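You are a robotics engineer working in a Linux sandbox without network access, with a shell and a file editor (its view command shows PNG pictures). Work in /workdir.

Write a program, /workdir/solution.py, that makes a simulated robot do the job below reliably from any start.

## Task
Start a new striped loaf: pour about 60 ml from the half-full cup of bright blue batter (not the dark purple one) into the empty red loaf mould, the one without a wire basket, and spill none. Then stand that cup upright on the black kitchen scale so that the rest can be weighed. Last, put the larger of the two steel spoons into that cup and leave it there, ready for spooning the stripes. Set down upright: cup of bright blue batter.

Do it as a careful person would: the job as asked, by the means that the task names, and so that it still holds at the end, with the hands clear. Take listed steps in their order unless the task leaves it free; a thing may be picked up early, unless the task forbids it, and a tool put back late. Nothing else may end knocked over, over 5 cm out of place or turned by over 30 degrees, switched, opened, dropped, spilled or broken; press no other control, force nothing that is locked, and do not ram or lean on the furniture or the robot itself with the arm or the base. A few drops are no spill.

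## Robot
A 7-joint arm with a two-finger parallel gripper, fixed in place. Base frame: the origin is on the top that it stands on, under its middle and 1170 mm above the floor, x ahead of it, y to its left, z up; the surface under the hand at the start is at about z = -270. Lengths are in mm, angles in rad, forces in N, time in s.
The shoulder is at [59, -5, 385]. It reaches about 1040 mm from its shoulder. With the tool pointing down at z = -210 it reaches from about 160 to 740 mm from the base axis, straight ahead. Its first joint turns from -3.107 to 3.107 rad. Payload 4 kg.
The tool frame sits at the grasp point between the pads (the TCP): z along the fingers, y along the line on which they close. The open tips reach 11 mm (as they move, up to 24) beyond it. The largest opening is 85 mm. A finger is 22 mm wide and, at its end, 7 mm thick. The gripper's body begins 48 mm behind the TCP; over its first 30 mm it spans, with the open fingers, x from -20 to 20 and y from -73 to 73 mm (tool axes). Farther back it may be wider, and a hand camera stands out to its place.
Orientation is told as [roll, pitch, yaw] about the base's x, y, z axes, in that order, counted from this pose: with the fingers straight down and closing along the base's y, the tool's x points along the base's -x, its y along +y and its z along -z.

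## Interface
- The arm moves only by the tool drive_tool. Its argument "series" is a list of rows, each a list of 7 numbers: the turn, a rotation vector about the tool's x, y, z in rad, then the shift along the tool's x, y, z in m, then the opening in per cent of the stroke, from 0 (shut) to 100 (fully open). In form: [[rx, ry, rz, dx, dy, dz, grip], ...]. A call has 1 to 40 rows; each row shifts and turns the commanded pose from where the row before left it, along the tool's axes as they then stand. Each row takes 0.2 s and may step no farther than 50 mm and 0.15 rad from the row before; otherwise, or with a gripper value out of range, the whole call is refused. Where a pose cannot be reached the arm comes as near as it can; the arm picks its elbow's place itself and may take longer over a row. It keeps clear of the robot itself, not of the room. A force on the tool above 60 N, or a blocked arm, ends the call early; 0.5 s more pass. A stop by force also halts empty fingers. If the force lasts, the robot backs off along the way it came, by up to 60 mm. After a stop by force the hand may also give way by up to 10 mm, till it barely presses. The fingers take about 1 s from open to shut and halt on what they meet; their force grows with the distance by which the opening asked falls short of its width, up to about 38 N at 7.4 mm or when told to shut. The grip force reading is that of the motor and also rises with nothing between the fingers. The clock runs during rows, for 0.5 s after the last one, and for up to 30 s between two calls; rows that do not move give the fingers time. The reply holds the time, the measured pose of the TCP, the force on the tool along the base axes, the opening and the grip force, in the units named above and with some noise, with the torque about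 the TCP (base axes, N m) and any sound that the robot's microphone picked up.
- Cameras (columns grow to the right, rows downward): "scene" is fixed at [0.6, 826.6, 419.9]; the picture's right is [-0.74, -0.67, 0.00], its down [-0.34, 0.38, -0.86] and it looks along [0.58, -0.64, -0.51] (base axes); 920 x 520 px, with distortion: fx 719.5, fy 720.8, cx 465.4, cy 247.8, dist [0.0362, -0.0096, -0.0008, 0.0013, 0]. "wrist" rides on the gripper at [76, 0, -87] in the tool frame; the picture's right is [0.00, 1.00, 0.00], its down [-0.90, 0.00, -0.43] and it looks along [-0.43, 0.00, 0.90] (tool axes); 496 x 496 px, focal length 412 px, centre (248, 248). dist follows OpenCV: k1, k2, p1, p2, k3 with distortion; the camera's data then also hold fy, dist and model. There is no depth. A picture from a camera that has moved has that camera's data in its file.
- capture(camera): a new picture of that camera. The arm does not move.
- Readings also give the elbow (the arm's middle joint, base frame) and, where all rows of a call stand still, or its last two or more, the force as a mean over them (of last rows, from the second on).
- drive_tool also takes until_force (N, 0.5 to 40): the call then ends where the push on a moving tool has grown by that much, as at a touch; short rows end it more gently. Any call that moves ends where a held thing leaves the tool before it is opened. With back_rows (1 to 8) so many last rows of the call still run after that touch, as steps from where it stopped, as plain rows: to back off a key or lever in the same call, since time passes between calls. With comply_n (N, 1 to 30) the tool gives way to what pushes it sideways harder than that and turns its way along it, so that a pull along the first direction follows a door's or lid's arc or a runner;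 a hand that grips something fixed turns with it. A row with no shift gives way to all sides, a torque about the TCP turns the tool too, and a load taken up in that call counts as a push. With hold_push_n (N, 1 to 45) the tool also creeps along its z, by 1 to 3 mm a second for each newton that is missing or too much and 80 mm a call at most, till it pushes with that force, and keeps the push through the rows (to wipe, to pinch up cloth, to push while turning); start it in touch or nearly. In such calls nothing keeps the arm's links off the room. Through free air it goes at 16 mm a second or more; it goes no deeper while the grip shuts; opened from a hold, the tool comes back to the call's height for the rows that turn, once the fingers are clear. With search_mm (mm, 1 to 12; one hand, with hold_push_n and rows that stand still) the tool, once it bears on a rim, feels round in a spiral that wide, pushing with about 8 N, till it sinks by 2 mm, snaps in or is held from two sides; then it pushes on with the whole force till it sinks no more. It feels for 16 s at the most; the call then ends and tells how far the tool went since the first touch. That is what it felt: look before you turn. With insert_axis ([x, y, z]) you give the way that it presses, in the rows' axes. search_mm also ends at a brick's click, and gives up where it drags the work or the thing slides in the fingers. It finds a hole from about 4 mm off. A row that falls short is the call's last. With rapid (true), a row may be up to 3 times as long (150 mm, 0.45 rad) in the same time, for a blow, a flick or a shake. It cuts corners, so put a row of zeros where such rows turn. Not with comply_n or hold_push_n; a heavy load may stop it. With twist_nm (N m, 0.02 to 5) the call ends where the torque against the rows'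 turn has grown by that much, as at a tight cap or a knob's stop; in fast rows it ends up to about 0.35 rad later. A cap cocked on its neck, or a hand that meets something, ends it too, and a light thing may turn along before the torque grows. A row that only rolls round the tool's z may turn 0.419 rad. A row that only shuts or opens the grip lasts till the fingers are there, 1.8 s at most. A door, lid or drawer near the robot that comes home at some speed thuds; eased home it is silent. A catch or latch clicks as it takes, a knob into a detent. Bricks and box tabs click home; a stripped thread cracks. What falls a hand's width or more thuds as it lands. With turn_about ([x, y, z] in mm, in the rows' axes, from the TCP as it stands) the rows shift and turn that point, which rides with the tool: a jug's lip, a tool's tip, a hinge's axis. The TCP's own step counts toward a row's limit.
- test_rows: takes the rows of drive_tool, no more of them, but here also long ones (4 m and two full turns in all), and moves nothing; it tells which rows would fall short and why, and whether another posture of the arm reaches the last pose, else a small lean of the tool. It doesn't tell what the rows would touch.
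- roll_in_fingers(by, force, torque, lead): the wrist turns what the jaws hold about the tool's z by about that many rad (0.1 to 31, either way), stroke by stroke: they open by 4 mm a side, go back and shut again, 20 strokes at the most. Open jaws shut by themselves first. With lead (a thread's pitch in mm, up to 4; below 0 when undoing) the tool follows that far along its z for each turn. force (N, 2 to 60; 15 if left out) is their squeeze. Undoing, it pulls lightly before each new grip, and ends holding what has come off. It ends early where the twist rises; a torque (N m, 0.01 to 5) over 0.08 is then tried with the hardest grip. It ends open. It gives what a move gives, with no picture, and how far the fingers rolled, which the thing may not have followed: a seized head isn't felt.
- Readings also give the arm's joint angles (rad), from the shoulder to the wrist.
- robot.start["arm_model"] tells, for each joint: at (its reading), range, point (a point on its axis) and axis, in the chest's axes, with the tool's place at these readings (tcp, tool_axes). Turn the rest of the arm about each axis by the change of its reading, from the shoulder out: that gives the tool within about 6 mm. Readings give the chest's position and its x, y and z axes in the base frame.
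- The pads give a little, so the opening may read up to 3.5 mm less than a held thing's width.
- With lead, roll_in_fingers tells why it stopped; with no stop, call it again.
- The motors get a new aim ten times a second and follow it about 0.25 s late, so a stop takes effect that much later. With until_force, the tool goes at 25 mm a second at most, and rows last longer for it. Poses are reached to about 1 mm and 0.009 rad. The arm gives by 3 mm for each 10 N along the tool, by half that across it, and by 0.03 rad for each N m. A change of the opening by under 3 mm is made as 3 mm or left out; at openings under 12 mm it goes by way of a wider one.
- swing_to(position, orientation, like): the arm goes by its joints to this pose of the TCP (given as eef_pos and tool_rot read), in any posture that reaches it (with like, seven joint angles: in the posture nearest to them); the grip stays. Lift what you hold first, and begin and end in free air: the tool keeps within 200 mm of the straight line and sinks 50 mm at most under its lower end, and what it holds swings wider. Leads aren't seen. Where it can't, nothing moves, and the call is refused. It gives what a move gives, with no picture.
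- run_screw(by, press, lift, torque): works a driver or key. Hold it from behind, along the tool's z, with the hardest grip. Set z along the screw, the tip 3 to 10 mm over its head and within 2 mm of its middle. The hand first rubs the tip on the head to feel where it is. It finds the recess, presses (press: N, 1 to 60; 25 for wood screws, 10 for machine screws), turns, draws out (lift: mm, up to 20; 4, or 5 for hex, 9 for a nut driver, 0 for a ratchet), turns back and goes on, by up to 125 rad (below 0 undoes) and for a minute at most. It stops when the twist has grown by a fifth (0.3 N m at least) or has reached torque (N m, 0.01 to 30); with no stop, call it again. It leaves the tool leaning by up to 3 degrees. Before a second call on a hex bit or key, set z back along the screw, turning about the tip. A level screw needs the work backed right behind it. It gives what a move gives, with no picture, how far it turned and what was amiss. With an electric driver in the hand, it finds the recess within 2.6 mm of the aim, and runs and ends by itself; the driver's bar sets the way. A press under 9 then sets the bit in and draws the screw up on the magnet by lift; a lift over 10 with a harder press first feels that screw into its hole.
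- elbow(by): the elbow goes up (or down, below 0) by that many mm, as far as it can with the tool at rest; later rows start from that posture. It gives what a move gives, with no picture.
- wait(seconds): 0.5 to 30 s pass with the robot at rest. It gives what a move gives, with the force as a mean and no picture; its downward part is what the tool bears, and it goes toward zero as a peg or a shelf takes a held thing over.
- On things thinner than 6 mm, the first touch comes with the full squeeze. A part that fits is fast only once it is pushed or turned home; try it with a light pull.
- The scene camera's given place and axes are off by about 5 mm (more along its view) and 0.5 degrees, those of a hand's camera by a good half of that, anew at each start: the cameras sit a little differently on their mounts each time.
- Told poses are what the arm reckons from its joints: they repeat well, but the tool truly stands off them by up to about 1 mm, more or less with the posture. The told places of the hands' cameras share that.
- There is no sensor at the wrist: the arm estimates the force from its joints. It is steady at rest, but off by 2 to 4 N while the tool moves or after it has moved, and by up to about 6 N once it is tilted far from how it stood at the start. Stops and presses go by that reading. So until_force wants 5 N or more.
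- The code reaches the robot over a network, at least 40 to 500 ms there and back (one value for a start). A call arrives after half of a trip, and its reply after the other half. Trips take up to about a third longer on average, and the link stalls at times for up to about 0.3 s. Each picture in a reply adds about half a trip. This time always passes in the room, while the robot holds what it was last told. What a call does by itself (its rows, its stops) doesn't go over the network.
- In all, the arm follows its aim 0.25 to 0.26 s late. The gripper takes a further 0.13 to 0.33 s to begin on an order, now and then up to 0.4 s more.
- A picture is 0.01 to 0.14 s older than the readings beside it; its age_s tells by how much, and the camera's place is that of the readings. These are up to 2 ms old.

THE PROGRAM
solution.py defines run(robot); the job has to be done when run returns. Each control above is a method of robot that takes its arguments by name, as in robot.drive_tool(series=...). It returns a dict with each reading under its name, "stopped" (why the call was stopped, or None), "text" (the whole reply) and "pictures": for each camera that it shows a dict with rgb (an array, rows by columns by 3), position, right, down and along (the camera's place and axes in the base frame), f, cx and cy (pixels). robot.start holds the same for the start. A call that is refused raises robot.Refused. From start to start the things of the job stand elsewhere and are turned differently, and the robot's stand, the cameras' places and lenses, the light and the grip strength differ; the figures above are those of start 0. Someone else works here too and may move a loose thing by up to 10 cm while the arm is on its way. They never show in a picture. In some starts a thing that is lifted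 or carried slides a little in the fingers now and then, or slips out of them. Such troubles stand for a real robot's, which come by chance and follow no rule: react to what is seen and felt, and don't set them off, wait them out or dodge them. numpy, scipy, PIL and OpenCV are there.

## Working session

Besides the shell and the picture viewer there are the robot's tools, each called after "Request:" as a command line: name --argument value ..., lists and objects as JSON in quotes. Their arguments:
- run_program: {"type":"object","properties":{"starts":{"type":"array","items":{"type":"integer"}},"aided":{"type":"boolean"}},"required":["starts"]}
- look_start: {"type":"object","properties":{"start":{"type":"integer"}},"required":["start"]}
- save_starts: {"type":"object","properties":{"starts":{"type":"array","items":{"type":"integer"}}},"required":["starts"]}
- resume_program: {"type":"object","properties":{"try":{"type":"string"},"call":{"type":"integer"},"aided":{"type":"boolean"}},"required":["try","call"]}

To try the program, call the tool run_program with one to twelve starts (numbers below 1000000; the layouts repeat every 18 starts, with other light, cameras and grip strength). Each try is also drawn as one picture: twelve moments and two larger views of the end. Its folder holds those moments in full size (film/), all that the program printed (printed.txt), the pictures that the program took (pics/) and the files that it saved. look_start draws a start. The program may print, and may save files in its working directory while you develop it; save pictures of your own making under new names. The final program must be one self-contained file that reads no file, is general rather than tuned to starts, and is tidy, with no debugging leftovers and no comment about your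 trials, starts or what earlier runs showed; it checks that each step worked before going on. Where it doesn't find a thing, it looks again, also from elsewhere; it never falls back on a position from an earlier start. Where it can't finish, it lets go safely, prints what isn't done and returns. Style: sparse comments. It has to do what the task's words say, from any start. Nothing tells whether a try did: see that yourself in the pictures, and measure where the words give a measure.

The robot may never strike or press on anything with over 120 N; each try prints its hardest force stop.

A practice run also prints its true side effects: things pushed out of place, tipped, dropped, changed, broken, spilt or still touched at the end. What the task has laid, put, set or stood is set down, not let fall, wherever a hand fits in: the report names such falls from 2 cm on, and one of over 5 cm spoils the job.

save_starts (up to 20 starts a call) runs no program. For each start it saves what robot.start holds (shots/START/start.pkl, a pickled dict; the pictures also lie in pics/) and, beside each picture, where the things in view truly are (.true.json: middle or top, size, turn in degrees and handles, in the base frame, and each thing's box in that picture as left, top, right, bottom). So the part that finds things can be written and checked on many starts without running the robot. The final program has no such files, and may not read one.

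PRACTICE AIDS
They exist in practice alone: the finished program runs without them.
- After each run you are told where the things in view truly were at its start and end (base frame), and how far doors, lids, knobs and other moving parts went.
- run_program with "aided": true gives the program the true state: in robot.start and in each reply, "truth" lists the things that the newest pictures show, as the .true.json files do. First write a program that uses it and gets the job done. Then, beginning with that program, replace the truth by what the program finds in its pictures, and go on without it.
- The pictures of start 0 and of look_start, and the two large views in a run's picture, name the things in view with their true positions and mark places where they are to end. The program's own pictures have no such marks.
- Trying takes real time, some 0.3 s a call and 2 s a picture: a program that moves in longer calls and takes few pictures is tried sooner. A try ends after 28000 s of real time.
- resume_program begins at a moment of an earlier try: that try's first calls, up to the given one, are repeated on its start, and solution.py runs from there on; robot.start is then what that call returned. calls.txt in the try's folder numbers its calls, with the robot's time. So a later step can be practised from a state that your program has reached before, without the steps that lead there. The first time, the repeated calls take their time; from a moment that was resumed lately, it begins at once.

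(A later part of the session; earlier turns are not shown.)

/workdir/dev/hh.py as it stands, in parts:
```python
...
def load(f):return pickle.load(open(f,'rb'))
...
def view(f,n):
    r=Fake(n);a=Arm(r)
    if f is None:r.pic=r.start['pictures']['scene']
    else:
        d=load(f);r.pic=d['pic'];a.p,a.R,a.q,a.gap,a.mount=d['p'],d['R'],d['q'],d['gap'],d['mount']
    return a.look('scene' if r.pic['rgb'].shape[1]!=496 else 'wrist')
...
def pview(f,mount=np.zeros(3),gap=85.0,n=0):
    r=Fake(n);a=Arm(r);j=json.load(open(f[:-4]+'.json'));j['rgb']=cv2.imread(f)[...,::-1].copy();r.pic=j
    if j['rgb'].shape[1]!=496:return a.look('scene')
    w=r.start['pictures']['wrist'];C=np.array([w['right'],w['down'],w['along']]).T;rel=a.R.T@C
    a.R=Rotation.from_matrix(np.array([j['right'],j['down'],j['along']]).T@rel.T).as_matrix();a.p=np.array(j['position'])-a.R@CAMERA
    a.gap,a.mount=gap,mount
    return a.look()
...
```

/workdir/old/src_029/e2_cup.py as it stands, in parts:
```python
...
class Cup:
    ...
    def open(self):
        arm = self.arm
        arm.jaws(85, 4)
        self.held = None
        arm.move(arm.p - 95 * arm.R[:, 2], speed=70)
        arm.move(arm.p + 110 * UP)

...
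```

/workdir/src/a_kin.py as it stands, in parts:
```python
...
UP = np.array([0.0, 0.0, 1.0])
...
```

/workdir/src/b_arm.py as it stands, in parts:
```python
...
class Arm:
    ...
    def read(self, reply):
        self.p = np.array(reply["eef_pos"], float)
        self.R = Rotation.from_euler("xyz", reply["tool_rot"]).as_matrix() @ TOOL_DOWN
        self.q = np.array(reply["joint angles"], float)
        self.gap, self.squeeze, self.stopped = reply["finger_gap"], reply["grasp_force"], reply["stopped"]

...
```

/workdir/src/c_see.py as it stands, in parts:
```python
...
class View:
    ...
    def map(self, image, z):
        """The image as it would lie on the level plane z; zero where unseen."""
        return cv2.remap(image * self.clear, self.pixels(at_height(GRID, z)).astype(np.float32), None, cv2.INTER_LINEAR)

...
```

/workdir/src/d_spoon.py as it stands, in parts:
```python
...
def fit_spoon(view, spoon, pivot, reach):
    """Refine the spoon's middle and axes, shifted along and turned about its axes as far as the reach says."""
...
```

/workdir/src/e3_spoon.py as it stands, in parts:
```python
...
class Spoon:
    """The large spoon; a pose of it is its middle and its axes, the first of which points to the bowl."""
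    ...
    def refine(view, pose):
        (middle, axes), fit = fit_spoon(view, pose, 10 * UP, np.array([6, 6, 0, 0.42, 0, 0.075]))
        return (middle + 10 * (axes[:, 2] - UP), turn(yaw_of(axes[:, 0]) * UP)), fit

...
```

```bash
cd /workdir; cat src/c_see.py src/e2_cup.py
```

```text
CELL = 2.0
GRID = np.stack(np.meshgrid(np.arange(0, 1050, CELL), np.arange(-50, 750, CELL)), -1)


def at_height(xy, z):
    return np.concatenate([xy, np.full_like(xy[..., :1], z)], -1)


def balanced(rgb):
    """The picture without its colour cast."""
    grey = rgb.mean(2)
    plain = (np.ptp(rgb, axis=2) < 0.33 * grey) & (grey > 30) & (grey < 220)
    return np.minimum(rgb / np.median(rgb[plain] / grey[plain, None], 0), 255) if plain.any() else rgb


class View:
    """A picture with its camera; what the hand hides of it is masked."""

    def __init__(self, picture, p, R):
        self.rgb = balanced(cv2.GaussianBlur(picture["rgb"].astype(np.float32), (0, 0), 0.7))
        self.shades = cv2.split(np.log(self.rgb + 15))
        self.axes = np.array([picture["right"], picture["down"], picture["along"]], float)
        self.origin = np.array(picture["position"], float)
        self.focal = np.array([picture["f"], picture.get("fy", picture["f"])])
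        self.centre = np.array([picture["cx"], picture["cy"]]) - 0.5
        self.dist = picture.get("dist")
        self.p, self.R = p, R
        self.clear = np.ones(self.rgb.shape[:2], np.float32)

    def pixels(self, points):
        local = (points - self.origin) @ self.axes.T
        flat = np.clip(local[..., :2] / np.maximum(local[..., 2:], 1), -3, 3)
        if self.dist is not None:
            r2 = np.minimum((flat ** 2).sum(-1, keepdims=True), 1.2)
            flat = flat * (1 + self.dist[0] * r2 + self.dist[1] * r2 ** 2)
        return self.focal * flat + self.centre

    def rays(self, pixels):
        flat = (pixels - self.centre) / self.focal
        return np.concatenate([flat, np.ones_like(flat[..., :1])], -1) @ self.axes

    def silhouette(self, points):
        hull = cv2.convexHull(self.pixels(points).astype(np.int32))
        return cv2.fillConvexPoly(np.zeros_like(self.clear), hull, 1)

    def hide(self, points):
        self.clear *= 1 - self.silhouette(points)

    def sample(self, image, points):
        return pick(image, self.pixels(points))

    def map(self, image, z):
        """The image as it would lie on the level plane z; zero where unseen."""
        return cv2.remap(image * self.clear, self.pixels(at_height(GRID, z)).astype(np.float32), None, cv2.INTER_LINEAR)

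    def redness(self):
        r, g, b = cv2.split(cv2.GaussianBlur(self.rgb, (0, 0), 1))
        return np.clip((np.minimum(r - g, 2 * (r - b)) / (r + 8) - 0.14) * 16, -1, 1)

    def blueness(self):
        r, g, b = cv2.split(self.rgb)
        return np.clip(np.minimum((b - np.maximum(r, g)) / (b + 20) - 0.25, (g - r) / (b + 20) - 0.08) * 15, -1, 1)

    def darkness(self):
        dark = np.clip((0.62 - self.rgb.mean(2) / self.counter_grey()) * 8, -1, 1)
        return np.where(self.glare() | (self.redness() > 0) | (self.blueness() > 0), -1e-3, dark).astype(np.float32)

    def counter_grey(self):
        """Brightness of the bare counter."""
        grey = self.rgb.mean(2)
        plain = (np.ptp(self.rgb, axis=2) < 0.15 * grey) & (self.clear > 0)
        return np.percentile(grey[plain], 60) if plain.any() else 128.0

    def glare(self):
        return self.rgb.min(2) > min(1.3 * self.counter_grey(), 215)


def ring(axis, angles):
    """Unit vectors round an axis."""
    first = unit(np.cross([0.6, 0.8, 0.0], axis))
    return np.cos(angles)[:, None] * first + np.sin(angles)[:, None] * np.cross(axis, first)


def pick(image, pixels):
    return map_coordinates(image, [pixels[..., 1], pixels[..., 0]], order=1)


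def find_mount(views):
    """Offset of the hand camera from its told place, from the outline of the open fingers."""
    view = views[0]
    light = np.log(np.max([v.rgb.mean(2) for v in views], 0) + 20)
    outline = np.vstack([np.linspace([6, 0, 11], [-5, 0, 11], 8), np.linspace([-11, 0, 2], [-11, 0, -16], 8)])
    free, pad = (np.vstack([outline + [0, side * y, 0] for side in (-1, 1)]) @ view.R.T + view.p for y in (42.4, 43.2))

    def contrast(offsets):
        shift = (offsets @ view.axes)[..., None, :]
        return (view.sample(light, free - shift) - view.sample(light, pad - shift)).mean(-1)

    offsets = np.mgrid[-8:8.1:0.5, -9:9.1:0.75, -20:20.1:1].reshape(3, -1).T
    return minimize(lambda x: -contrast(x), offsets[contrast(offsets).argmax()], method="Nelder-Mead").x


def match(maps, parts, reach, yaws):
    """Place, heading and score where the parts of a shape, each on its own map, fit best."""
    x, y = np.meshgrid(*[np.arange(-(reach // CELL), reach // CELL + 1) * CELL] * 2)
    seen = np.argwhere(maps[0] != 0)
    if not len(seen):
        return GRID[0, 0], 0.0, -1.0
    window = tuple(slice(low, high + 1) for low, high in zip(seen.min(0), seen.max(0)))

    def best(yaw):
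        masks = parts(x * np.cos(yaw) + y * np.sin(yaw), y * np.cos(yaw) - x * np.sin(yaw))
        scores = [cv2.filter2D(evidence[window], -1, mask.astype(np.float32), borderType=cv2.BORDER_CONSTANT)
                  for evidence, mask in zip(maps, masks)]
        score = (np.min(scores, 0) + np.mean(scores, 0)) / 4
        return GRID[window].reshape(-1, 2)[score.argmax()], yaw, float(score.max())

    fit = max(map(best, yaws), key=lambda fit: fit[2])
    if len(yaws) > 1:
        fit = max(map(best, fit[1] + (yaws[1] - yaws[0]) * np.linspace(-0.75, 0.75, 7)), key=lambda fit: fit[2])
    return fit


def contrast_mask(inside, around):
    """Weights for the mean over one area less the mean over another."""
    return inside / inside.sum() - around / around.sum()


def outlined(distance, band):
    return contrast_mask(distance < 0, (distance >= 0) & (distance < band))


def find_mould(views):
    """The empty mould is red all over, both at the height of its rim and of its foot."""
    reds = [(view, view.redness()) for view in views]
    maps = [np.minimum(view.map(red, MOULD_TOP), view.map(red, COUNTER + 5)) for view, red in reds]
    evidence = np.clip(sum(maps), -1, 1)
    xy, yaw, score = match([evidence], lambda u, v: [outlined(np.maximum(abs(u) - 154, abs(v) - 52), 12)], 180,
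                           rad(np.arange(-90, 90, 6)))
    return Box([*xy, (COUNTER + MOULD_TOP) / 2], [154, 52, (MOULD_TOP - COUNTER) / 2], yaw), score


def find_scale(views):
    """The scale is a black slab with a pale display near one end; its heading points to that end."""
    maps = []
    for view in views:
        r, g, b = cv2.split(view.rgb)
        display = np.clip(((g - (r + b) / 2) / (g + 20) - 0.05) * 30, 0, 1)
        maps.append([view.map(view.darkness(), PAN_TOP), view.map(display, PAN_TOP)])
    dark, display = np.clip(np.sum(maps, 0), -1, 1)

    def body(u, v):
        return [outlined(np.hypot(np.maximum(abs(u) - 92, 0), np.maximum(abs(v) - 67, 0)) - 18, 12)]

    xy, yaw, score = match([dark], body, 156, rad(np.arange(0, 180, 6)))
    slab = Box([*xy, (COUNTER + PAN_TOP) / 2], [110, 85, (PAN_TOP - COUNTER) / 2], yaw)
    ahead = (GRID - xy) @ heading(yaw)[:2]
    if (display * ahead)[slab.distance(at_height(GRID, PAN_TOP - 1)) <= 0].sum() < 0:
        slab = Box(slab.middle, slab.half, yaw + np.pi)
    return slab, score


def trace(box, before, after):
    """Where a dark or red box stands now, by two pictures of the fixed camera; None unless it has left its place."""
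    z = box.middle[2]
    old, new = (view.map(np.maximum(view.darkness(), view.redness()), z) for view in (before, after))
    shape = before.map(before.silhouette(Box(box.middle, box.half + 12, box.yaw).corners()), z) > 0.5
    body = (shape & (old > 0.5)).astype(np.float32)
    if (body * (new < -0.5)).sum() <= 0.04 * body.sum():
        return None

    def parts(u, v):
        cells = (box.middle[:2] + np.stack([u, v], -1) @ box.axes[:2, :2].T - GRID[0, 0]) / CELL
        return [2 * pick(body, cells) / body.sum()]

    evidence = new * (shape | (old < 0)) * (box.distance(at_height(GRID, z)) < 170)
    xy, yaw, score = match([evidence], parts, 230, box.yaw + rad(np.arange(-18, 19, 6)))
    if score > max((body * evidence).sum() / body.sum(), 0.1) + 0.1 and np.linalg.norm(xy - box.middle[:2]) < 130:
        return Box([*xy, z], box.half, yaw)
    return None


def find_spoon(view):
    """The large spoon stands out from the bare counter by its bowl and all along its long handle."""
    size = int(32 * view.focal[0] / (view.origin[2] - COUNTER)) * 2 + 1
    ground = cv2.medianBlur(view.rgb.astype(np.uint8), min(size, 201)).astype(np.float32)
    bare = (np.ptp(ground, axis=2) < 0.3 * ground.mean(2)) & (ground.mean(2) > 0.33 * view.counter_grey())
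    change = np.log((view.rgb + 10) / (ground + 10))
    tint = cv2.GaussianBlur(change[..., 0] - change[..., 2], (0, 0), 1.2)
    grey = np.log(view.rgb.mean(2) + 10)
    detail = cv2.GaussianBlur(np.abs(grey - cv2.GaussianBlur(grey, (0, 0), 2)), (0, 0), 1)
    marks = np.sqrt((change.mean(2) / 0.45) ** 2 + (tint / 0.1) ** 2 + (detail / 0.1) ** 2)
    marks = (np.clip(3 * marks - 1.7, -1, 1) * bare).astype(np.float32)

    def parts(u, v):
        bowl, beside = (np.hypot((u - 64) / 30, v / 19.5) - 1) * 22, abs(v) - (3.9 - u / 42)
        ring, flank = (bowl > 1) & (bowl < 11), (beside > 1.5) & (beside < 10)
        return ([contrast_mask(bowl < 0, ring & side) for side in (v > 8, v < -8, u > 85)]
                + [contrast_mask(span & (beside < 0), span & flank & side)
                   for span in (abs(u + 10) < 35, abs(u + 70) < 25) for side in (v > 0, v < 0)]
                + [contrast_mask((beside < 0) & (abs(u + 82) < 12), (beside < 2) & (abs(u + 106) < 10))])

    bowl, neck, end = (view.map(marks, COUNTER + height) * (GRID[..., 1] > 150) for height in (13, 10, 4))
    return match([bowl] * 3 + [neck] * 2 + [end] * 3, parts, 120, rad(np.arange(-180, 180, 4)))


SIDE_DIP, GRIP_HEIGHT = rad(22), 56.0
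CARRY = MOULD_TOP + 35 + CUP_HEIGHT


class Cup:
    """The cup of blue batter: its rim's middle where it last stood, and its rim and axis in the hand."""

    def __init__(self, bench):
        self.bench, self.arm = bench, bench.arm
        self.rim = self.held = self.filled = None

    def locate(self):
        for view in self.bench.views("cup", self.rim):
            rim, score = max((find_cup(view, floor) for floor in (COUNTER, PAN_TOP)), key=lambda fit: fit[1])
            if score > 0.27:
                self.rim = rim
                return view
        raise Trouble("the cup of blue batter was not found standing")

    @staticmethod
    def grip(rim, azimuth, back=0.0, above=0.0):
        R = aim(azimuth, SIDE_DIP)
        return rim + (GRIP_HEIGHT - CUP_HEIGHT + above) * UP - 5 * heading(azimuth) - back * R[:, 2], R

    def approach(self, rim):
        """The heading with the most room for the hand beside the cup, and the posture to begin it from."""
        arm, boxes, options = self.arm, self.bench.boxes(), []
        for azimuth in bearing(rim) - rad(np.arange(30, 100, 7)):
            way = [self.grip(rim, azimuth, *stage) for stage in ((100, 120), (100, 0), (0, 0))]
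            for hover in [q for q in arm.postures(*way[0]) if abs(q[6]) < 1.5][:1]:
                beside, there = (arm.rehearse(hover, way[1:end], boxes) for end in (2, 3))
                if there is not None:
                    room = min(arm.clearance(beside, boxes), arm.clearance(there, boxes), 40)
                    options.append((room + 100 * arm.kin.margin(there), azimuth, hover))
        if not options:
            raise Trouble("the cup is out of reach")
        return max(options, key=lambda option: option[0])[1:]

    def take(self):
        arm = self.arm
        self.locate()
        rim = self.rim
        azimuth, hover = self.approach(rim)
        arm.go(hover)
        depths, shore = np.arange(25, 75, 0.2), 0
        for back, speed in ((100, 150), (55, 80), (0, 50)):
            arm.glide(*self.grip(rim, azimuth, back), speed=speed)
            view = arm.look()
            rim, axis, seen = fit_rim(view, rim, UP)
            if seen < 0.6 or axis[2] < 0.99 or abs(rim[2] - self.rim[2]) > 6:
                arm.glide(*self.grip(self.rim, azimuth, 100), speed=70)
                raise Setback("the cup is no longer where it stood")
            shore = shore + shore_scores(view, rim, depths)
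        self.filled = self.filled or volume(depths[shore.argmax()])
        arm.glide(*self.grip(rim, azimuth), speed=30)
        self.held = arm.R.T @ (rim - arm.p), arm.R.T @ UP
        arm.jaws(72, 4)
        self.check()
        arm.glide(arm.p + 15 * UP, speed=40)
        self.check()

    def check(self):
        """Keep a gentle hold of the cup and see how it now sits in the fingers."""
        arm = self.arm
        while arm.squeeze < 10 and arm.opening > 62:
            arm.jaws(arm.opening - 3.1, 3)
        if arm.gap < arm.opening + 1:
            raise Setback("the cup is not in the fingers")
        *held, seen = track_rim(arm.look(), *self.held)
        if seen > 0.7:
            self.held = held

    def pose(self, rim, azimuth, tilt=np.zeros(3)):
        """The tool's pose that puts the held cup's rim there, tilted by a rotation vector."""
        R = aim(azimuth, SIDE_DIP)
        R = turn(tilt) @ turn(np.cross(R @ self.held[1], UP)) @ R
        return rim - R @ self.held[0], R

    def rim_in_hand(self):
        return self.arm.p + self.arm.R @ self.held[0]

    def carry(self, xy=None, azimuth=None):
        """Take the cup upright, above the moulds, to a place and a heading; what is left out stays."""
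        arm = self.arm
        start = np.r_[self.rim_in_hand()[:2], yaw_of(arm.R[:, 2])]
        goal = np.r_[start[:2] if xy is None else xy[:2], start[2] if azimuth is None else azimuth]
        for x, y, azimuth in np.linspace(start, goal, int(abs(goal[2] - start[2]) / rad(45)) + 2)[1:]:
            arm.glide(*self.pose(np.array([x, y, CARRY]), azimuth), speed=100, spin=0.4)
            arm.raise_elbow()

    def pour_pose(self, tilt):
        """The cup tilted along the mould towards the robot, its lip low over the middle line."""
        along, outward = self.bench.mould_axis(), bearing(self.bench.mould.middle)
        forward = along + np.clip(wrap(outward + rad(138) - along), -rad(22), rad(22)) + tilt / 2 - rad(46)
        lip, way = self.bench.pouring_place(), heading(forward)
        lip[2] = MOULD_TOP + 35 + CUP_HEIGHT * max(np.cos(tilt + TAPER), 0)
        rim = lip - RIM * (np.cos(tilt) * way - np.sin(tilt) * UP)
        return self.pose(rim, wrap(forward - rad(64)), tilt * np.cross(UP, way))

    def tilted(self):
        return np.degrees(np.arccos(min(self.arm.R[2] @ self.held[1], 1)))

    def tilt(self, angle, rate):
        """Turn the cup about its lip to an angle, in degrees and degrees a second."""
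        arm = self.arm
        angles = np.linspace(self.tilted(), angle, int(np.ceil(5 * abs(angle - self.tilted()) / rate)) + 1)
        first, *poses = (self.pour_pose(rad(angle)) for angle in angles)
        if not arm.follow(line((arm.p, arm.R), first, 60, 0.25) + poses):
            raise Setback(f"the pour was stopped: {arm.stopped}")

    def bring_to_mould(self):
        p, R = self.pour_pose(0)
        self.carry()
        self.carry(p + R @ self.held[0], bearing(p) - rad(30))
        self.carry(azimuth=yaw_of(R[:, 2]))
        if self.bench.changed(self.rim_in_hand()):
            p, R = self.pour_pose(0)
            self.carry(p + R @ self.held[0], yaw_of(R[:, 2]))
        self.check()

    def pour(self, angle):
        """The batter is stiff, so the tilt sets the amount; a second tilt frees what stuck in the first."""
        for pause, hold in ((50, 3), (angle - 15, 4)):
            self.tilt(pause, 15)
            self.check()
            self.tilt(angle, 15)
            self.arm.wait(hold)
        self.tilt(0, 18)
        self.arm.wait(5)

    def bring_over(self, rim):
        azimuth = self.approach(rim)[0]
        self.carry(azimuth=min(yaw_of(self.arm.R[:, 2]), bearing(self.arm.p) - rad(35)))
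        self.check()
        self.carry(rim, azimuth)

    def bring_to_scale(self):
        self.bench.changed(self.rim_in_hand())
        self.bring_over(self.bench.pan())
        if self.bench.changed(self.rim_in_hand()):
            self.bring_over(self.bench.pan())

    def lowered(self, rim, height):
        """The pose over a standing place; a cup pitched in the fingers leans a little, to keep the wrist up."""
        azimuth = yaw_of(self.arm.R[:, 2])
        lean = np.clip(rad(16) + np.arcsin(self.held[1][2]), 0, rad(8))
        rim = rim + (height + 34 * lean) * UP + lean * CUP_HEIGHT * heading(azimuth)
        return self.pose(rim, azimuth, lean * np.cross(UP, heading(azimuth)))

    def stand(self, rim):
        arm = self.arm
        arm.glide(*self.lowered(rim, 20), speed=70)
        self.check()
        arm.glide(*self.lowered(rim, 6), speed=40)
        arm.move(*self.lowered(rim, -1.5), speed=8, until_force=7)
        self.rim = rim
        self.release()

    def on_pan(self):
        """Look whether the cup stands in the middle of the scale's pan."""
        scale, score = find_scale([self.locate()])
        if score > 0.45 and np.linalg.norm(scale.middle - self.bench.scale.middle) > 12:
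            self.bench.scale = scale
        return np.linalg.norm(self.rim - self.bench.pan()) < 18

    def release(self):
        arm = self.arm
        arm.jaws(85, 4)
        self.held = None
        arm.move(arm.p - 95 * arm.R[:, 2], speed=70)
        arm.move(arm.p + 110 * UP)

    def let_go(self):
        """Put the cup back where it stood, if it is still in the hand."""
        if self.arm.gap < self.arm.opening + 1:
            return self.release()
        if self.tilted() > 25:
            self.tilt(0, 18)
            self.arm.wait(5)
        self.bring_over(self.rim)
        self.stand(self.rim)
```

```bash
cd /workdir; ls runs | tail -40; ls runs/039_start127; sed -n 60,130p runs/039_start127/calls.txt | cut -c1-220; ls runs/044_start134 | head -50
```

```text
032_start111
033_start115
034_start115
035_start115
036_start115
037_start117
037_start118
037_start119
037_start120
037_start121
037_start122
037_start123
037_start124
037_start125
038_start122
039_start126
039_start127
039_start128
039_start129
039_start130
039_start131
039_start132
039_start133
039_start134
039_start135
040_start129
041_start134
042_start134
043_start120
043_start124
043_start126
043_start128
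043_start133
043_start135
044_start117
044_start120
044_start128
044_start133
044_start134
044_start135
calls.txt
film
film.png
pics
printed.txt
solution.py
60 136.9 s elbow
61 137.2 s capture
62 141.1 s drive_tool
63 142.5 s elbow
64 145.9 s drive_tool
65 147.2 s elbow
66 147.6 s capture
67 152.2 s drive_tool
68 152.5 s capture
69 154.4 s drive_tool
70 156.8 s drive_tool
71 158.9 s drive_tool
72 161.9 s drive_tool
73 163.9 s drive_tool
74 166.4 s swing_to
75 168.9 s swing_to
76 169.2 s capture
77 173.2 s swing_to
78 173.5 s capture
79 176.7 s swing_to
80 176.9 s capture
81 187.8 s swing_to
82 191.2 s swing_to
83 193.2 s drive_tool
84 193.5 s capture
85 196.7 s drive_tool
86 198.0 s drive_tool
87 200.8 s swing_to
88 204.1 s swing_to
89 207.0 s swing_to
90 207.3 s capture
91 210.7 s swing_to
92 213.3 s swing_to
93 213.6 s capture
94 220.5 s swing_to
95 224.1 s swing_to
96 228.1 s swing_to
97 231.6 s swing_to
98 233.6 s drive_tool
99 234.0 s capture
100 237.1 s drive_tool
101 238.9 s drive_tool
102 240.5 s drive_tool
103 243.0 s drive_tool
104 244.2 s drive_tool
105 246.4 s drive_tool
106 248.5 s drive_tool
107 250.5 s drive_tool
108 252.7 s drive_tool
109 254.8 s drive_tool
110 255.8 s drive_tool
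111 257.5 s drive_tool
112 259.7 s drive_tool
113 262.2 s drive_tool
114 264.1 s drive_tool
115 267.3 s swing_to
116 270.4 s swing_to
117 273.4 s swing_to
118 273.7 s capture
119 280.6 s swing_to
120 283.7 s swing_to
121 286.9 s swing_to
122 289.4 s swing_to
123 291.9 s swing_to
124 293.8 s drive_tool
125 294.1 s capture
126 297.0 s drive_tool
127 298.9 s drive_tool
128 300.5 s drive_tool
129 303.0 s drive_tool
130 304.2 s drive_tool
00___init__.__init___s.pkl
01_get_ready_w.pkl
02_get_ready_w.pkl
03_survey.locate_w.pkl
04_survey.locate_w.pkl
05_survey.locate_w.pkl
06_survey.locate_w.pkl
07_survey_w.pkl
08_on_pan.locate_w.pkl
09_take.locate_w.pkl
10_weigh.take_w.pkl
11_weigh.take_w.pkl
12_weigh.take_w.pkl
13_take.check_w.pkl
14_take.check_w.pkl
15_bring_to_scale.changed_s.pkl
16_bring_over.check_w.pkl
17_bring_to_scale.changed_s.pkl
18_stand.check_w.pkl
19_on_pan.locate_w.pkl
20_take.locate_w.pkl
21_fetch.sight_w.pkl
22_take.locate_w.pkl
23_take.locate_w.pkl
24_take.locate_w.pkl
25_take.locate_w.pkl
26_take.locate_w.pkl
27_take.locate_w.pkl
28_fetch.sight_w.pkl
29_take.locate_w.pkl
30_fetch.sight_w.pkl
31__pic2.check_w.pkl
32_on_pan.locate_w.pkl
33_take.locate_w.pkl
34_fetch.sight_w.pkl
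35_take.locate_w.pkl
36_fetch.sight_w.pkl
37_put_in_cup.check_w.pkl
38_put_in_cup.check_w.pkl
39_attempt.put_spoon_w.pkl
calls.txt
film
film.png
moves.txt
pics
printed.txt
solution.py
```

```bash
cd /workdir; cat dev/e27.py; cat dev/log.py; cat build.sh final.sh; cat dev/chk.py
```

```text
_pic=Spoon.put_in_cup;_D=[]
def _pic2(self):
    a=self.arm
    if _D:return _pic(self)
    _D.append(1);self.check();a.glide(a.p+110*UP);az,hover=self.approach();self.way_back=a.q
    k=0.55+0.4*np.random.default_rng(int(abs(a.mount.sum())*1e4)).random()
    a.swing(a.q+k*(hover-a.q));a.jaws(20,6);a.jaws(0,4);print('dropped at',round(k,2),a.p.round())
    raise Setback('dropped')
Spoon.put_in_cup=_pic2
def run(robot):
    j=Job(robot);j.arm.get_ready();j.bench.survey();j.attempt(j.weigh)
    try:j.attempt(j.put_spoon);print('Done')
    except Trouble as e:print('Trouble',e)


import pickle as _pk, sys as _sys
np.set_printoptions(precision=2,suppress=True,linewidth=170)
_N=[0];_LAST={}
class _Spy:
    def __init__(s,robot):s._r=robot
    def __getattr__(s,k):return getattr(s._r,k)
    def capture(s,camera):
        r=s._r.capture(camera=camera);_LAST['r']=r;return r
_init=Arm.__init__
def _init2(self,robot):_init(self,_Spy(robot))
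Arm.__init__=_init2
_look=Arm.look
def _who(k):
    f=_sys._getframe(k);out=[]
    while f and f.f_code.co_name!='run':
        if f.f_code.co_name not in('peer','views','follow','move','glide','swing','go','<genexpr>'):out.append(f.f_code.co_name)
        f=f.f_back
    return '.'.join(out[:2][::-1]) or 'run'
def note(*a):open('moves.txt','a').write('# '+' '.join(str(x) for x in a)+'\n')
def _look2(self,camera='wrist'):
    v=_look(self,camera);r=_LAST['r']
    name=f'{_N[0]:02d}_{_who(2)}_{camera[0]}';_N[0]+=1;note(name)
    _pk.dump(dict(pic=r['pictures'][camera],p=self.p,R=self.R,q=self.q,truth=r.get('truth'),gap=self.gap,mount=self.mount),open(name+'.pkl','wb'))
    return v
Arm.look=_look2
_read=Arm.read
def _read2(self,r):
    _read(self,r);self.reply=r
    extra=[l for l in r.get('text','').split('\n') if any(w in l for w in('sound','leant','short','heard','thud'))]
    open('moves.txt','a').write(f"{r['clock']} {_who(2)} {self.p.round(1)} q{self.q} F{r['wrist_force']} gap {self.gap} {self.squeeze} {self.stopped or ''} {extra or ''}\n")
Arm.read=_read2
def _spy(name):
    f=globals()[name]
    def g(*a,**k):
        o=f(*a,**k)
        note(name,*[(x.middle,round(np.degrees(x.yaw),1)) if isinstance(x,Box) else np.round(x,2) for x in (o if isinstance(o,tuple) else [o])]);return o
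    globals()[name]=g
for _n in('find_mount','find_mould','find_scale','find_cup','find_spoon','track_rim','handle_score'):_spy(_n)
_CALLS=[0]
def _getattr(s,k):
    a=getattr(s._r,k)
    if k in('drive_tool','swing_to','elbow','wait','test_rows'):
        def f(*x,**y):_CALLS[0]+=1;return a(*x,**y)
        return f
    return a
_Spy.__getattr__=_getattr
def _cap(s,camera):
    _CALLS[0]+=1;r=s._r.capture(camera=camera);_LAST['r']=r;return r
_Spy.capture=_cap
_fs=fit_spoon
def fit_spoon(*a):
    o=_fs(*a);note('fit_spoon',o[0][0].round(1),Rotation.from_matrix(o[0][1]).as_euler('xyz',degrees=True).round(1),round(o[1],2));return o
#!/bin/sh
cd /workdir && cat src/*.py dev/log.py dev/$1.py > solution.py
if [ -n "$2" ]; then echo "STATE='$(base64 -w0 $2)'" >> solution.py; fi
python3 -c "import ast;ast.parse(open('solution.py').read())"
#!/bin/sh
cd /workdir && cat src/*.py > solution.py && python3 -c "import ast;ast.parse(open('solution.py').read())"
exec(open('/workdir/dev/hh.py').read())
cols=[]
for d in sorted(glob.glob(sys.argv[1])):
    s=int(d.split('start')[1]);P=np.array(truth(s)['kitchen scale pan']['top'])
    fs=sorted(glob.glob(d+'/pics/*.png'));k=max(i for i,f in enumerate(fs) if 'scene' in f)
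    high=[f for f in fs[k+1:] if json.load(open(f[:-4]+'.json'))['position'][2]>40]
    v=pview(high[0]);u,w=np.meshgrid(np.arange(-42,42,.5),np.arange(80,125,.5))
    im=cv2.remap(v.rgb,v.pixels(P+np.stack([-u,w,0*u],-1)).astype(np.float32),None,cv2.INTER_CUBIC)[...,::-1].clip(0,255).astype(np.uint8).copy()
    cv2.putText(im,str(s),(2,12),0,.45,(0,255,255),1)
    end=cv2.imread(sorted(glob.glob(d+'/film/*'))[-1]);sc=pview(fs[0]);c=(sc.pixels(P+[40,60,50])*end.shape[1]/920).astype(int);r=int(125*end.shape[1]/920)
    end=end[max(c[1]-r,0):c[1]+r,max(c[0]-r,0):c[0]+r]
    cols.append(np.vstack([im]+[cv2.resize(x,(168,168),interpolation=cv2.INTER_AREA) for x in (cv2.imread(high[0]),cv2.imread(high[1]),cv2.imread(fs[-1]),end)]))
cv2.imwrite('/tmp/m.png',np.hstack(cols))
```

```bash
cd /workdir; grep -n -A14 "21_fetch.sight_w" runs/044_start134/moves.txt | cut -c1-230; echo; cat > dev/td.py <<'E'
import glob,re
import numpy as np
# touch-down heights and closed gaps in fetch
for f in sorted(glob.glob('/workdir/runs/0[234]*/moves.txt')):
    L=[l for l in open(f) if not l.startswith('#')]
    for i,l in enumerate(L):
        if 'fetch.jaws' in l:
            g=float(re.search(r'gap ([-\d.]+)',l).group(1))
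            if g<20:
                z=lambda s:float(re.search(r'\[([^\]]*)\]',s).group(1).split()[2])
                F=re.search(r'F\[([^\]]*)\]',L[i-1]).group(1)
                nxt=re.search(r'gap ([-\d.]+)',L[i+1]).group(1) if i+1<len(L) else ''
                print(f.split('/')[3],'above',z(L[i-2]),'down',z(L[i-1]),'d',round(z(L[i-2])-z(L[i-1]),1),'closed',z(l),'F',F,'gap',g,nxt,L[i-1].split('gap')[1][12:70].strip())
E
python3 dev/td.py | cut -c1-170
```

```text
82:# 21_fetch.sight_w
83-# fit_spoon [ 412.4  568.3 -270. ] [  0.    0.  170.8] 0.31
84-# fit_spoon [ 447.7  554.1 -269.2] [ 22.8  -0.  170.1] 0.35
85-# fit_spoon [ 407.5  564.3 -269.8] [ 10.8  -0.3 174.1] 0.32
86-98.2 fetch.jaws [ 441.2  565.2 -197.6] q[ 1.11  1.76 -0.06  0.55 -2.57 -0.81  1.48] F[1.0, 0.5, 1.4] gap 34.0 0.0  
87-99.8 take.fetch [ 445.8  557.4 -235.2] q[ 1.1   1.88 -0.09  0.41 -2.56 -0.83  1.51] F[-0.8, 1.3, 1.5] gap 34.0 0.2  
88-101.2 take.fetch [ 445.2  559.3 -240.7] q[ 1.1   1.91 -0.1   0.34 -2.57 -0.86  1.54] F[-0.5, -0.2, 4.9] gap 34.4 0.8  
89-103.3 fetch.jaws [ 445.2  563.9 -237.3] q[ 1.1   1.91 -0.11  0.32 -2.57 -0.87  1.56] F[-0.8, 2.4, 6.9] gap 4.8 32.8  
90-104.2 take.fetch [ 445.   563.4 -236.3] q[ 1.1   1.9  -0.1   0.34 -2.57 -0.87  1.55] F[0.1, 2.8, 5.2] gap 4.4 32.6  
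91-105.3 take.fetch [ 436.3  551.8 -231.9] q[ 1.11  1.9  -0.1   0.32 -2.58 -0.94  1.36] F[4.3, 5.3, 7.1] gap 6.0 34.2  
92-106.7 take.fetch [ 423.5  532.8 -232.5] q[ 1.12  1.93 -0.12  0.25 -2.61 -1.06  1.17] F[2.3, 5.8, 12.6] gap 3.2 31.4  
93-107.7 take.fetch [ 416.7  517.9 -232.7] q[ 1.11  1.95 -0.14  0.2  -2.63 -1.14  1.04] F[2.8, 6.0, 14.3] gap 3.2 31.4  
94-109.1 take.fetch [ 408.   500.9 -233.3] q[ 1.11  1.98 -0.16  0.13 -2.65 -1.23  0.89] F[3.6, 5.5, 16.8] gap 3.2 31.6  
95-110.4 take.fetch [ 399.1  483.2 -234.4] q[ 1.08  1.97 -0.19  0.17 -2.67 -1.26  0.72] F[1.4, 5.6, 15.7] gap 3.2 31.1  
96-111.2 take.let_go [ 399.   482.9 -234.5] q[ 1.08  1.97 -0.19  0.17 -2.67 -1.26  0.72] F[1.5, 5.1, 17.5] gap 3.6 31.8  

022_start0 above -236.6 down -244.7 d 8.1 closed -244.4 F -0.2 -1.4  1.3 gap 8.0 8.0 
022_start0 above -236.4 down -245.7 d 9.3 closed -245.4 F  0.6 -1.   0.4 gap 0.0 34.8 
022_start0 above -237.4 down -245.3 d 7.9 closed -245.2 F -0.5 -1.4  0.8 gap 7.6 7.6 
022_start0 above -237.5 down -243.9 d 6.4 closed -244.2 F -0.3 -1.   0.9 gap 10.4 10.4 
022_start10 above -237.0 down -244.5 d 7.5 closed -244.6 F 1.7 0.  2.8 gap 10.4 10.4 
022_start20 above -236.5 down -244.9 d 8.4 closed -244.3 F -0.3 -0.2  1.3 gap 10.3 10.3 
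022_start22 above -235.2 down -242.9 d 7.7 closed -242.9 F -1.7  0.5  0.5 gap 2.3 2.3 
022_start22 above -236.5 down -244.6 d 8.1 closed -244.2 F -2.5  0.7  1.1 gap 10.1 2.9 
022_start24 above -234.5 down -242.7 d 8.2 closed -242.6 F  1.1 -0.7 -0.7 gap 2.3 2.3 
022_start24 above -236.3 down -243.3 d 7.0 closed -244.4 F  2.8 -2.7  0.3 gap 10.4 10.4 
022_start26 above -234.9 down -242.8 d 7.9 closed -242.6 F -1.  -0.9  0.1 gap 7.9 7.9 
022_start26 above -236.4 down -244.2 d 7.8 closed -244.1 F  1.1 -0.1  1.1 gap 10.4 10.4 
022_start26 above -237.0 down -243.9 d 6.9 closed -243.9 F 2.  0.4 1.2 gap 10.8 10.8 
022_start29 above -236.8 down -243.6 d 6.8 closed -243.9 F  1.4 -1.1  1.7 gap 10.5 10.5 
022_start3 above -236.5 down -244.7 d 8.2 closed -244.4 F  1.3  2.7 -1.7 gap 10.5 10.5 
022_start30 above -237.1 down -244.4 d 7.3 closed -244.1 F -2.3  1.7  0.8 gap 10.4 10.4 
022_start34 above -234.7 down -243.3 d 8.6 closed -243.2 F  1.3 -0.2 -1.9 gap 7.9 7.9 
022_start34 above -236.8 down -243.4 d 6.6 closed -243.4 F 0.6 2.5 1.4 gap 10.8 10.8 
026_start54 above -237.5 down -246.1 d 8.6 closed -245.0 F -0.2  1.5  0.5 gap 7.2 7.2 
026_start54 above -236.7 down -244.8 d 8.1 closed -245.2 F -0.4 -1.2 -0.5 gap 7.6 7.6 
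026_start54 above -237.0 down -243.8 d 6.8 closed -243.9 F 0.6 1.  0.5 gap 10.4 10.4 
026_start54 above -236.1 down -244.5 d 8.4 closed -244.6 F 1.  0.2 2.2 gap 10.4 10.4 
026_start56 above -236.4 down -243.7 d 7.3 closed -243.6 F  2.6 -0.4  0.9 gap 10.3 10.3 
026_start56 above -236.6 down -244.4 d 7.8 closed -244.4 F  0.7  0.8 -0.9 gap 10.3 10.3 
026_start56 above -236.6 down -243.6 d 7.0 closed -243.8 F  2.4 -1.   0.7 gap 10.3 10.3 
026_start56 above -237.7 down -244.7 d 7.0 closed -244.6 F  0.5 -0.6  2.5 gap 7.1 7.1 
026_start56 above -237.0 down -243.5 d 6.5 closed -243.5 F 1.8 0.3 0.  gap 10.3 10.3 
026_start57 above -236.5 down -245.1 d 8.6 closed -243.6 F -0.3  0.2 -1.4 gap 10.5 10.5 
026_start57 above -236.6 down -243.4 d 6.8 closed -243.4 F  0.7 -0.9 -1.2 gap 10.5 10.5 
026_start60 above -234.7 down -242.4 d 7.7 closed -242.6 F  0.5 -1.1  0.1 gap 2.3 2.3 
026_start60 above -236.8 down -243.6 d 6.8 closed -243.6 F  0.8 -1.5  0.  gap 10.4 10.4 
026_start64 above -235.7 down -244.7 d 9.0 closed -244.9 F -0.8 -0.5  0.4 gap 10.3 10.3 
026_start69 above -236.6 down -243.5 d 6.9 closed -243.3 F -0.3  2.1  0.5 gap 10.4 10.4 
026_start69 above -236.3 down -244.3 d 8.0 closed -244.4 F -2.   3.7  0.3 gap 10.8 10.8 
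026_start70 above -236.6 down -244.0 d 7.4 closed -243.3 F -1.5  0.6 -1.2 gap 7.5 7.5 
026_start70 above -238.1 down -244.7 d 6.6 closed -244.9 F -0.1  0.1  1.5 gap 7.5 7.5 
026_start70 above -236.0 down -244.4 d 8.4 closed -244.5 F -0.8  1.4  0.2 gap 10.5 10.5 
027_start59 above -235.3 down -243.1 d 7.8 closed -243.1 F 0.3 1.3 2.5 gap 8.0 8.0 
027_start59 above -236.9 down -244.1 d 7.2 closed -243.9 F 2.  1.5 2.8 gap 10.5 10.5 
028_start57 above -236.9 down -243.8 d 6.9 closed -244.0 F 1.2 1.  0.6 gap 10.5 10.5 
028_start58 above -237.1 down -245.4 d 8.3 closed -245.1 F  0.3  1.4 -0.5 gap 7.6 7.6 
028_start58 above -236.5 down -243.8 d 7.3 closed -244.0 F 0.5 2.1 0.3 gap 10.8 10.8 
028_start60 above -237.2 down -245.0 d 7.8 closed -245.0 F -0.5 -0.9 -0.7 gap 7.5 7.5 
028_start60 above -236.6 down -244.4 d 7.8 closed -244.5 F  0.6 -1.4  1.  gap 10.4 10.4 
029_start65 above -236.3 down -244.3 d 8.0 closed -244.2 F  2.1  1.4 -0.6 gap 10.4 10.4 
029_start71 above -236.2 down -244.6 d 8.4 closed -244.3 F 1.8 0.9 0.3 gap 10.4 10.4 
031_start111 above -236.7 down -236.8 d 0.1 closed -237.0 F 1.6, 1.5, 1.0 gap 0.0 34.9 opped in row 4: the force on the tool changed by as much a
031_start111 above -236.0 down -244.6 d 8.6 closed -244.4 F 2.0, 1.1, -1.0 gap 7.1 7.1 
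031_start111 above -237.0 down -243.7 d 6.7 closed -243.6 F 0.7, 1.7, 3.0 gap 7.1 7.1 
031_start111 above -237.8 down -244.8 d 7.0 closed -244.6 F 0.2, 1.0, 2.5 gap 7.6 7.6 
031_start111 above -236.6 down -244.1 d 7.5 closed -243.9 F 1.9, 1.6, 2.2 gap 8.8 8.8 
031_start111 above -236.4 down -244.5 d 8.1 closed -244.3 F 0.3, 2.2, 2.0 gap 8.8 8.8 
031_start111 above -236.4 down -243.8 d 7.4 closed -243.9 F 1.8, 0.7, 2.6 gap 10.4 10.4 
031_start111 above -236.6 down -243.8 d 7.2 closed -243.6 F 0.5, 0.2, 0.4 gap 10.4 10.4 
032_start111 above -236.2 down -243.7 d 7.5 closed -244.0 F 1.7, 1.4, 1.2 gap 9.2 9.2 
033_start115 above -237.5 down -244.5 d 7.0 closed -244.6 F 0.6, 0.0, 0.7 gap 7.6 7.6 
033_start115 above -237.2 down -243.4 d 6.2 closed -243.5 F 1.2, 0.9, 0.2 gap 8.9 8.9 
033_start115 above -239.9 down -247.0 d 7.1 closed -247.1 F 0.8, 0.9, 0.6 gap 7.6 7.6 
033_start115 above -237.1 down -245.1 d 8.0 closed -245.0 F 1.7, 0.0, 0.2 gap 3.3 3.3 
033_start115 above -236.4 down -244.3 d 7.9 closed -244.4 F 1.7, -1.2, 0.5 gap 9.2 9.2 
033_start115 above -236.6 down -244.5 d 7.9 closed -244.5 F 1.8, 1.0, 0.1 gap 9.2 9.2 
033_start115 above -236.8 down -244.3 d 7.5 closed -244.1 F 0.4, 0.2, -0.5 gap 9.2 9.2 
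034_start115 above -237.1 down -245.8 d 8.7 closed -245.4 F 0.8, 0.1, 0.5 gap 7.6 7.6 
034_start115 above -236.3 down -244.1 d 7.8 closed -244.0 F 0.2, 0.3, 0.3 gap 9.2 9.2 
034_start115 above -239.7 down -247.4 d 7.7 closed -247.2 F 1.0, 1.8, -0.4 gap 7.6 7.6 
034_start115 above -236.4 down -243.8 d 7.4 closed -244.0 F 0.9, 1.8, -0.9 gap 8.9 8.9 
034_start115 above -236.6 down -243.7 d 7.1 closed -243.8 F 1.0, 2.9, -1.8 gap 9.2 9.2 
034_start115 above -239.7 down -247.6 d 7.9 closed -247.9 F 0.6, 1.2, -0.3 gap 7.9 7.6 
034_start115 above -236.3 down -244.6 d 8.3 closed -244.6 F 1.1, 3.4, -1.1 gap 9.2 9.2 
034_start115 above -238.3 down -247.8 d 9.5 closed -247.9 F 2.1, 1.4, 0.3 gap 7.6 7.9 
034_start115 above -237.7 down -244.7 d 7.0 closed -244.7 F 0.9, -0.4, 0.4 gap 7.6 7.6 
034_start115 above -236.2 down -244.7 d 8.5 closed -244.8 F 0.3, 1.9, 0.5 gap 9.2 9.2 
034_start115 above -239.9 down -247.5 d 7.6 closed -247.4 F 0.9, 1.2, 0.2 gap 7.9 7.6 
034_start115 above -237.5 down -245.0 d 7.5 closed -245.0 F 1.0, -0.9, 0.6 gap 6.3 6.3 
034_start115 above -236.4 down -244.4 d 8.0 closed -244.5 F 1.7, 0.0, 0.4 gap 9.2 9.2 
034_start115 above -240.3 down -246.5 d 6.2 closed -246.5 F 0.3, 0.2, -0.3 gap 7.6 7.6 
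034_start115 above -236.4 down -244.7 d 8.3 closed -244.6 F 0.9, 1.3, -0.8 gap 9.2 9.2 
034_start115 above -239.7 down -247.3 d 7.6 closed -247.4 F 1.2, 0.9, 1.3 gap 7.6 7.6 
034_start115 above -236.2 down -243.8 d 7.6 closed -243.8 F 2.3, 2.8, -1.8 gap 9.2 9.2 
034_start115 above -237.7 down -245.2 d 7.5 closed -245.1 F 0.7, -0.5, 1.4 gap 7.6 7.6 
034_start115 above -239.1 down -246.8 d 7.7 closed -246.9 F 1.0, 0.5, 0.8 gap 7.6 7.6 
034_start115 above -237.1 down -243.6 d 6.5 closed -243.7 F 0.6, 2.0, -0.6 gap 8.9 8.9 
034_start115 above -240.0 down -247.0 d 7.0 closed -247.2 F 0.6, -0.2, 0.8 gap 7.6 7.6 
034_start115 above -236.6 down -244.2 d 7.6 closed -244.2 F 1.0, 2.1, -0.7 gap 8.2 8.2 
034_start115 above -237.0 down -245.5 d 8.5 closed -245.2 F -0.1, -0.6, 1.2 gap 7.3 7.3 
034_start115 above -237.1 down -245.9 d 8.8 closed -245.4 F 1.5, -0.6, 2.1 gap 7.6 7.6 
034_start115 above -239.9 down -246.6 d 6.7 closed -246.7 F 0.3, 0.8, 0.6 gap 7.6 7.6 
034_start115 above -236.6 down -243.7 d 7.1 closed -243.7 F 0.9, -0.2, 1.6 gap 9.2 9.2 
034_start115 above -239.8 down -246.5 d 6.7 closed -246.6 F -0.2, 1.1, 0.8 gap 7.6 7.6 
034_start115 above -237.0 down -243.8 d 6.8 closed -243.9 F 0.8, 1.9, 0.0 gap 8.2 8.2 
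034_start115 above -237.8 down -245.3 d 7.5 closed -245.1 F 0.2, -1.2, 1.4 gap 7.6 7.6 
034_start115 above -239.6 down -247.3 d 7.7 closed -247.4 F 0.2, 0.4, 0.9 gap 7.9 7.9 
034_start115 above -236.7 down -243.5 d 6.8 closed -243.5 F 0.8, 1.3, 0.2 gap 8.9 8.9 
034_start115 above -240.2 down -246.7 d 6.5 closed -246.7 F 0.8, 0.2, 0.9 gap 7.6 7.6 
034_start115 above -236.5 down -243.9 d 7.4 closed -244.0 F 1.3, 0.5, -1.1 gap 8.2 8.2 
034_start115 above -237.7 down -244.8 d 7.1 closed -244.6 F 0.5, -2.9, 0.8 gap 7.3 7.3 
034_start115 above -240.2 down -246.2 d 6.0 closed -246.3 F 0.7, 0.1, -0.3 gap 7.6 7.6 
034_start115 above -236.3 down -243.6 d 7.3 closed -243.6 F 0.7, 1.3, -1.6 gap 9.2 9.2 
034_start115 above -239.3 down -247.0 d 7.7 closed -247.0 F -0.2, 0.4, 0.1 gap 7.6 7.6 
035_start115 above -237.4 down -245.2 d 7.8 closed -245.0 F 1.8, -1.0, 0.2 gap 7.6 7.6 
035_start115 above -236.7 down -244.5 d 7.8 closed -244.4 F 0.8, 1.3, -0.4 gap 8.9 8.9 
035_start115 above -236.9 down -245.7 d 8.8 closed -245.4 F 1.4, -0.9, 1.1 gap 7.6 7.6 
035_start115 above -236.9 down -245.6 d 8.7 closed -245.5 F 1.1, 0.3, 0.4 gap 7.6 7.6 
035_start115 above -239.8 down -247.2 d 7.4 closed -247.2 F 1.2, 2.0, 0.0 gap 7.6 7.6 
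036_start115 above -236.4 down -245.5 d 9.1 closed -245.3 F 1.2, -0.3, -0.2 gap 7.3 7.3 
036_start115 above -236.1 down -244.8 d 8.7 closed -244.8 F 1.3, 2.1, 0.7 gap 9.2 9.2 
036_start115 above -240.1 down -247.0 d 6.9 closed -247.1 F 1.0, 0.9, 1.4 gap 7.6 7.6 
036_start115 above -237.0 down -244.0 d 7.0 closed -243.9 F 1.5, -0.9, 1.5 gap 9.9 9.9 
036_start115 above -236.2 down -243.8 d 7.6 closed -243.9 F 1.0, 1.5, -0.3 gap 9.2 9.2 
036_start115 above -236.0 down -245.3 d 9.3 closed -244.7 F 0.9, 0.8, 0.4 gap 9.2 9.2 
036_start115 above -237.2 down -243.8 d 6.6 closed -243.8 F 0.4, 1.1, 1.3 gap 9.2 9.2 
036_start115 above -236.2 down -244.3 d 8.1 closed -244.5 F 0.5, -0.2, 0.7 gap 9.2 9.2 
043_start120 above -236.4 down -244.0 d 7.6 closed -244.2 F 0.0, 2.5, 0.8 gap 8.9 8.9 
043_start124 above -235.7 down -242.3 d 6.6 closed -242.3 F -1.7, 0.6, 1.0 gap 7.5 7.5 
043_start124 above -236.6 down -244.4 d 7.8 closed -244.6 F 0.2, 0.6, 1.1 gap 8.8 8.8 
043_start124 above -236.5 down -244.2 d 7.7 closed -244.1 F -1.0, 0.1, 1.1 gap 8.8 8.8 
043_start124 above -236.5 down -244.1 d 7.6 closed -243.8 F -1.1, 1.1, -0.7 gap 9.2 9.2 
043_start126 above -237.9 down -245.4 d 7.5 closed -245.4 F 0.4, 0.8, -0.8 gap 7.5 7.5 
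043_start126 above -237.5 down -244.3 d 6.8 closed -239.9 F 1.1, -0.7, 1.2 gap 6.0 4.8 
043_start126 above -237.1 down -245.1 d 8.0 closed -245.2 F 0.1, -1.1, -0.4 gap 7.5 7.5 
043_start126 above -236.4 down -244.0 d 7.6 closed -244.0 F -0.4, 1.7, -0.7 gap 8.8 8.8 
043_start128 above -235.8 down -245.0 d 9.2 closed -244.8 F -1.0, 1.2, -1.7 gap 9.2 9.2 
043_start133 above -237.6 down -244.4 d 6.8 closed -244.3 F 0.4, 1.2, 2.3 gap 7.7 7.7 
043_start133 above -236.4 down -244.6 d 8.2 closed -244.4 F 1.2, -0.3, -0.8 gap 8.8 8.8 
043_start135 above -236.0 down -245.1 d 9.1 closed -245.0 F 0.7, 2.7, -2.4 gap 9.2 9.2 
044_start117 above -236.9 down -244.2 d 7.3 closed -243.7 F 0.5, -0.4, 1.0 gap 8.8 8.8 
044_start117 above -237.7 down -245.0 d 7.3 closed -245.2 F 1.3, -0.4, 0.4 gap 1.9 1.9 
044_start117 above -236.6 down -243.8 d 7.2 closed -244.0 F 0.1, 0.5, 0.4 gap 9.1 9.1 
044_start120 above -235.5 down -245.1 d 9.6 closed -244.9 F 0.1, 1.5, 1.2 gap 8.9 8.9 
044_start128 above -235.9 down -244.2 d 8.3 closed -244.3 F -2.1, 0.8, -0.1 gap 8.9 8.9 
044_start133 above -237.2 down -245.4 d 8.2 closed -245.5 F 0.4, 0.5, 1.6 gap 7.1 7.1 
044_start133 above -236.5 down -244.1 d 7.6 closed -243.8 F 0.2, -0.7, 0.8 gap 8.8 8.8 
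044_start134 above -235.2 down -240.7 d 5.5 closed -237.3 F -0.5, -0.2, 4.9 gap 4.8 4.4 
044_start134 above -238.0 down -244.9 d 6.9 closed -244.9 F 0.4, 1.2, 1.2 gap 7.2 7.2 
044_start134 above -236.8 down -243.9 d 7.1 closed -244.0 F -1.5, 1.1, 2.6 gap 8.8 8.8 
044_start134 above -236.8 down -245.1 d 8.3 closed -245.2 F 0.4, 1.6, 2.1 gap 7.6 7.6 
044_start134 above -235.4 down -244.6 d 9.2 closed -244.5 F 1.5, 0.0, 2.0 gap 9.2 9.2 
044_start135 above -236.6 down -243.9 d 7.3 closed -243.8 F -0.2, -0.1, -1.4 gap 9.2 9.2 
044_start135 above -237.2 down -244.9 d 7.7 closed -245.3 F -1.3, -0.6, -0.9 gap 2.0 2.0 
044_start135 above -235.8 down -244.5 d 8.7 closed -244.4 F -1.6, 0.4, -3.0 gap 9.2 9.2 
```

```bash
cd /workdir; cat > dev/hov3.py <<'E'
exec(open('/workdir/dev/hh.py').read())
from multiprocessing import Pool
R=[r for r in load('dev/hov.pkl') if r[4]>.3]
def get(f,m):return view(f,0) if f.endswith('pkl') else pview(f,m)
def test(w,pose):
    a,fa=Spoon.refine(w,pose);out=[(fa,a[0])]
    for st,reach in ((pose,[105,6,0,0,0,.04]),(a,[105,6,0,0,0,.04]),(pose,[105,16,0,0,0,.04])):
        t=time.process_time()
        g,_=fit_spoon(w,st,10*UP,np.array(reach));b,fb=Spoon.refine(w,g);out.append((fb,b[0]))
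    return out,time.process_time()-t
def one(i):
    b,m,p0,p1,f1=R[i];w=get(b,m);rng=np.random.default_rng(i)
    o,t=test(w,p0);res=[('real',b,p0[0],p1[0],o,t)]
    for k in range(4):
        sh=np.array([rng.choice([-1,1])*rng.uniform(20,100),rng.uniform(-18,18),0]);p=p1[0]+p1[1]@sh
        if Spoon.refine(w,(p,p1[1]))[1]>.3:
            o,t=test(w,(p,p1[1]));res.append((sh,b,p,p1[0],o,t))
    return res
with Pool(4) as P:O=sum(P.map(one,range(len(R))),[])
pickle.dump(O,open('dev/hov3.pkl','wb'))
print('time',np.mean([o[5] for o in O]))
for k in (1,2,3):
    bad=rej=n=0
    for sh,b,p,true,o,t in O:
        fit,found=o[k] if o[k][0]>o[0][0]+.04 else o[0]
        ok=fit>=.33 and np.linalg.norm(found-p)<=20
        if isinstance(sh,str):
            if not ok or np.linalg.norm(found-true)>6:rej+=1;print(' real rejected',k,b,round(o[0][0],2),round(o[k][0],2))
        else:
            n+=1
            if ok and np.linalg.norm(found-true)>8:bad+=1;print(' false',k,b[5:28],sh.round(),round(o[0][0],2),round(o[k][0],2))
    print(k,'false accepts',bad,'of',n,'real rejected',rej)
E
time python3 dev/hov3.py
```

```text
Still running in the background as job /tmp/bash_jobs.1000/9b325ac76154 (pid 12650).
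```

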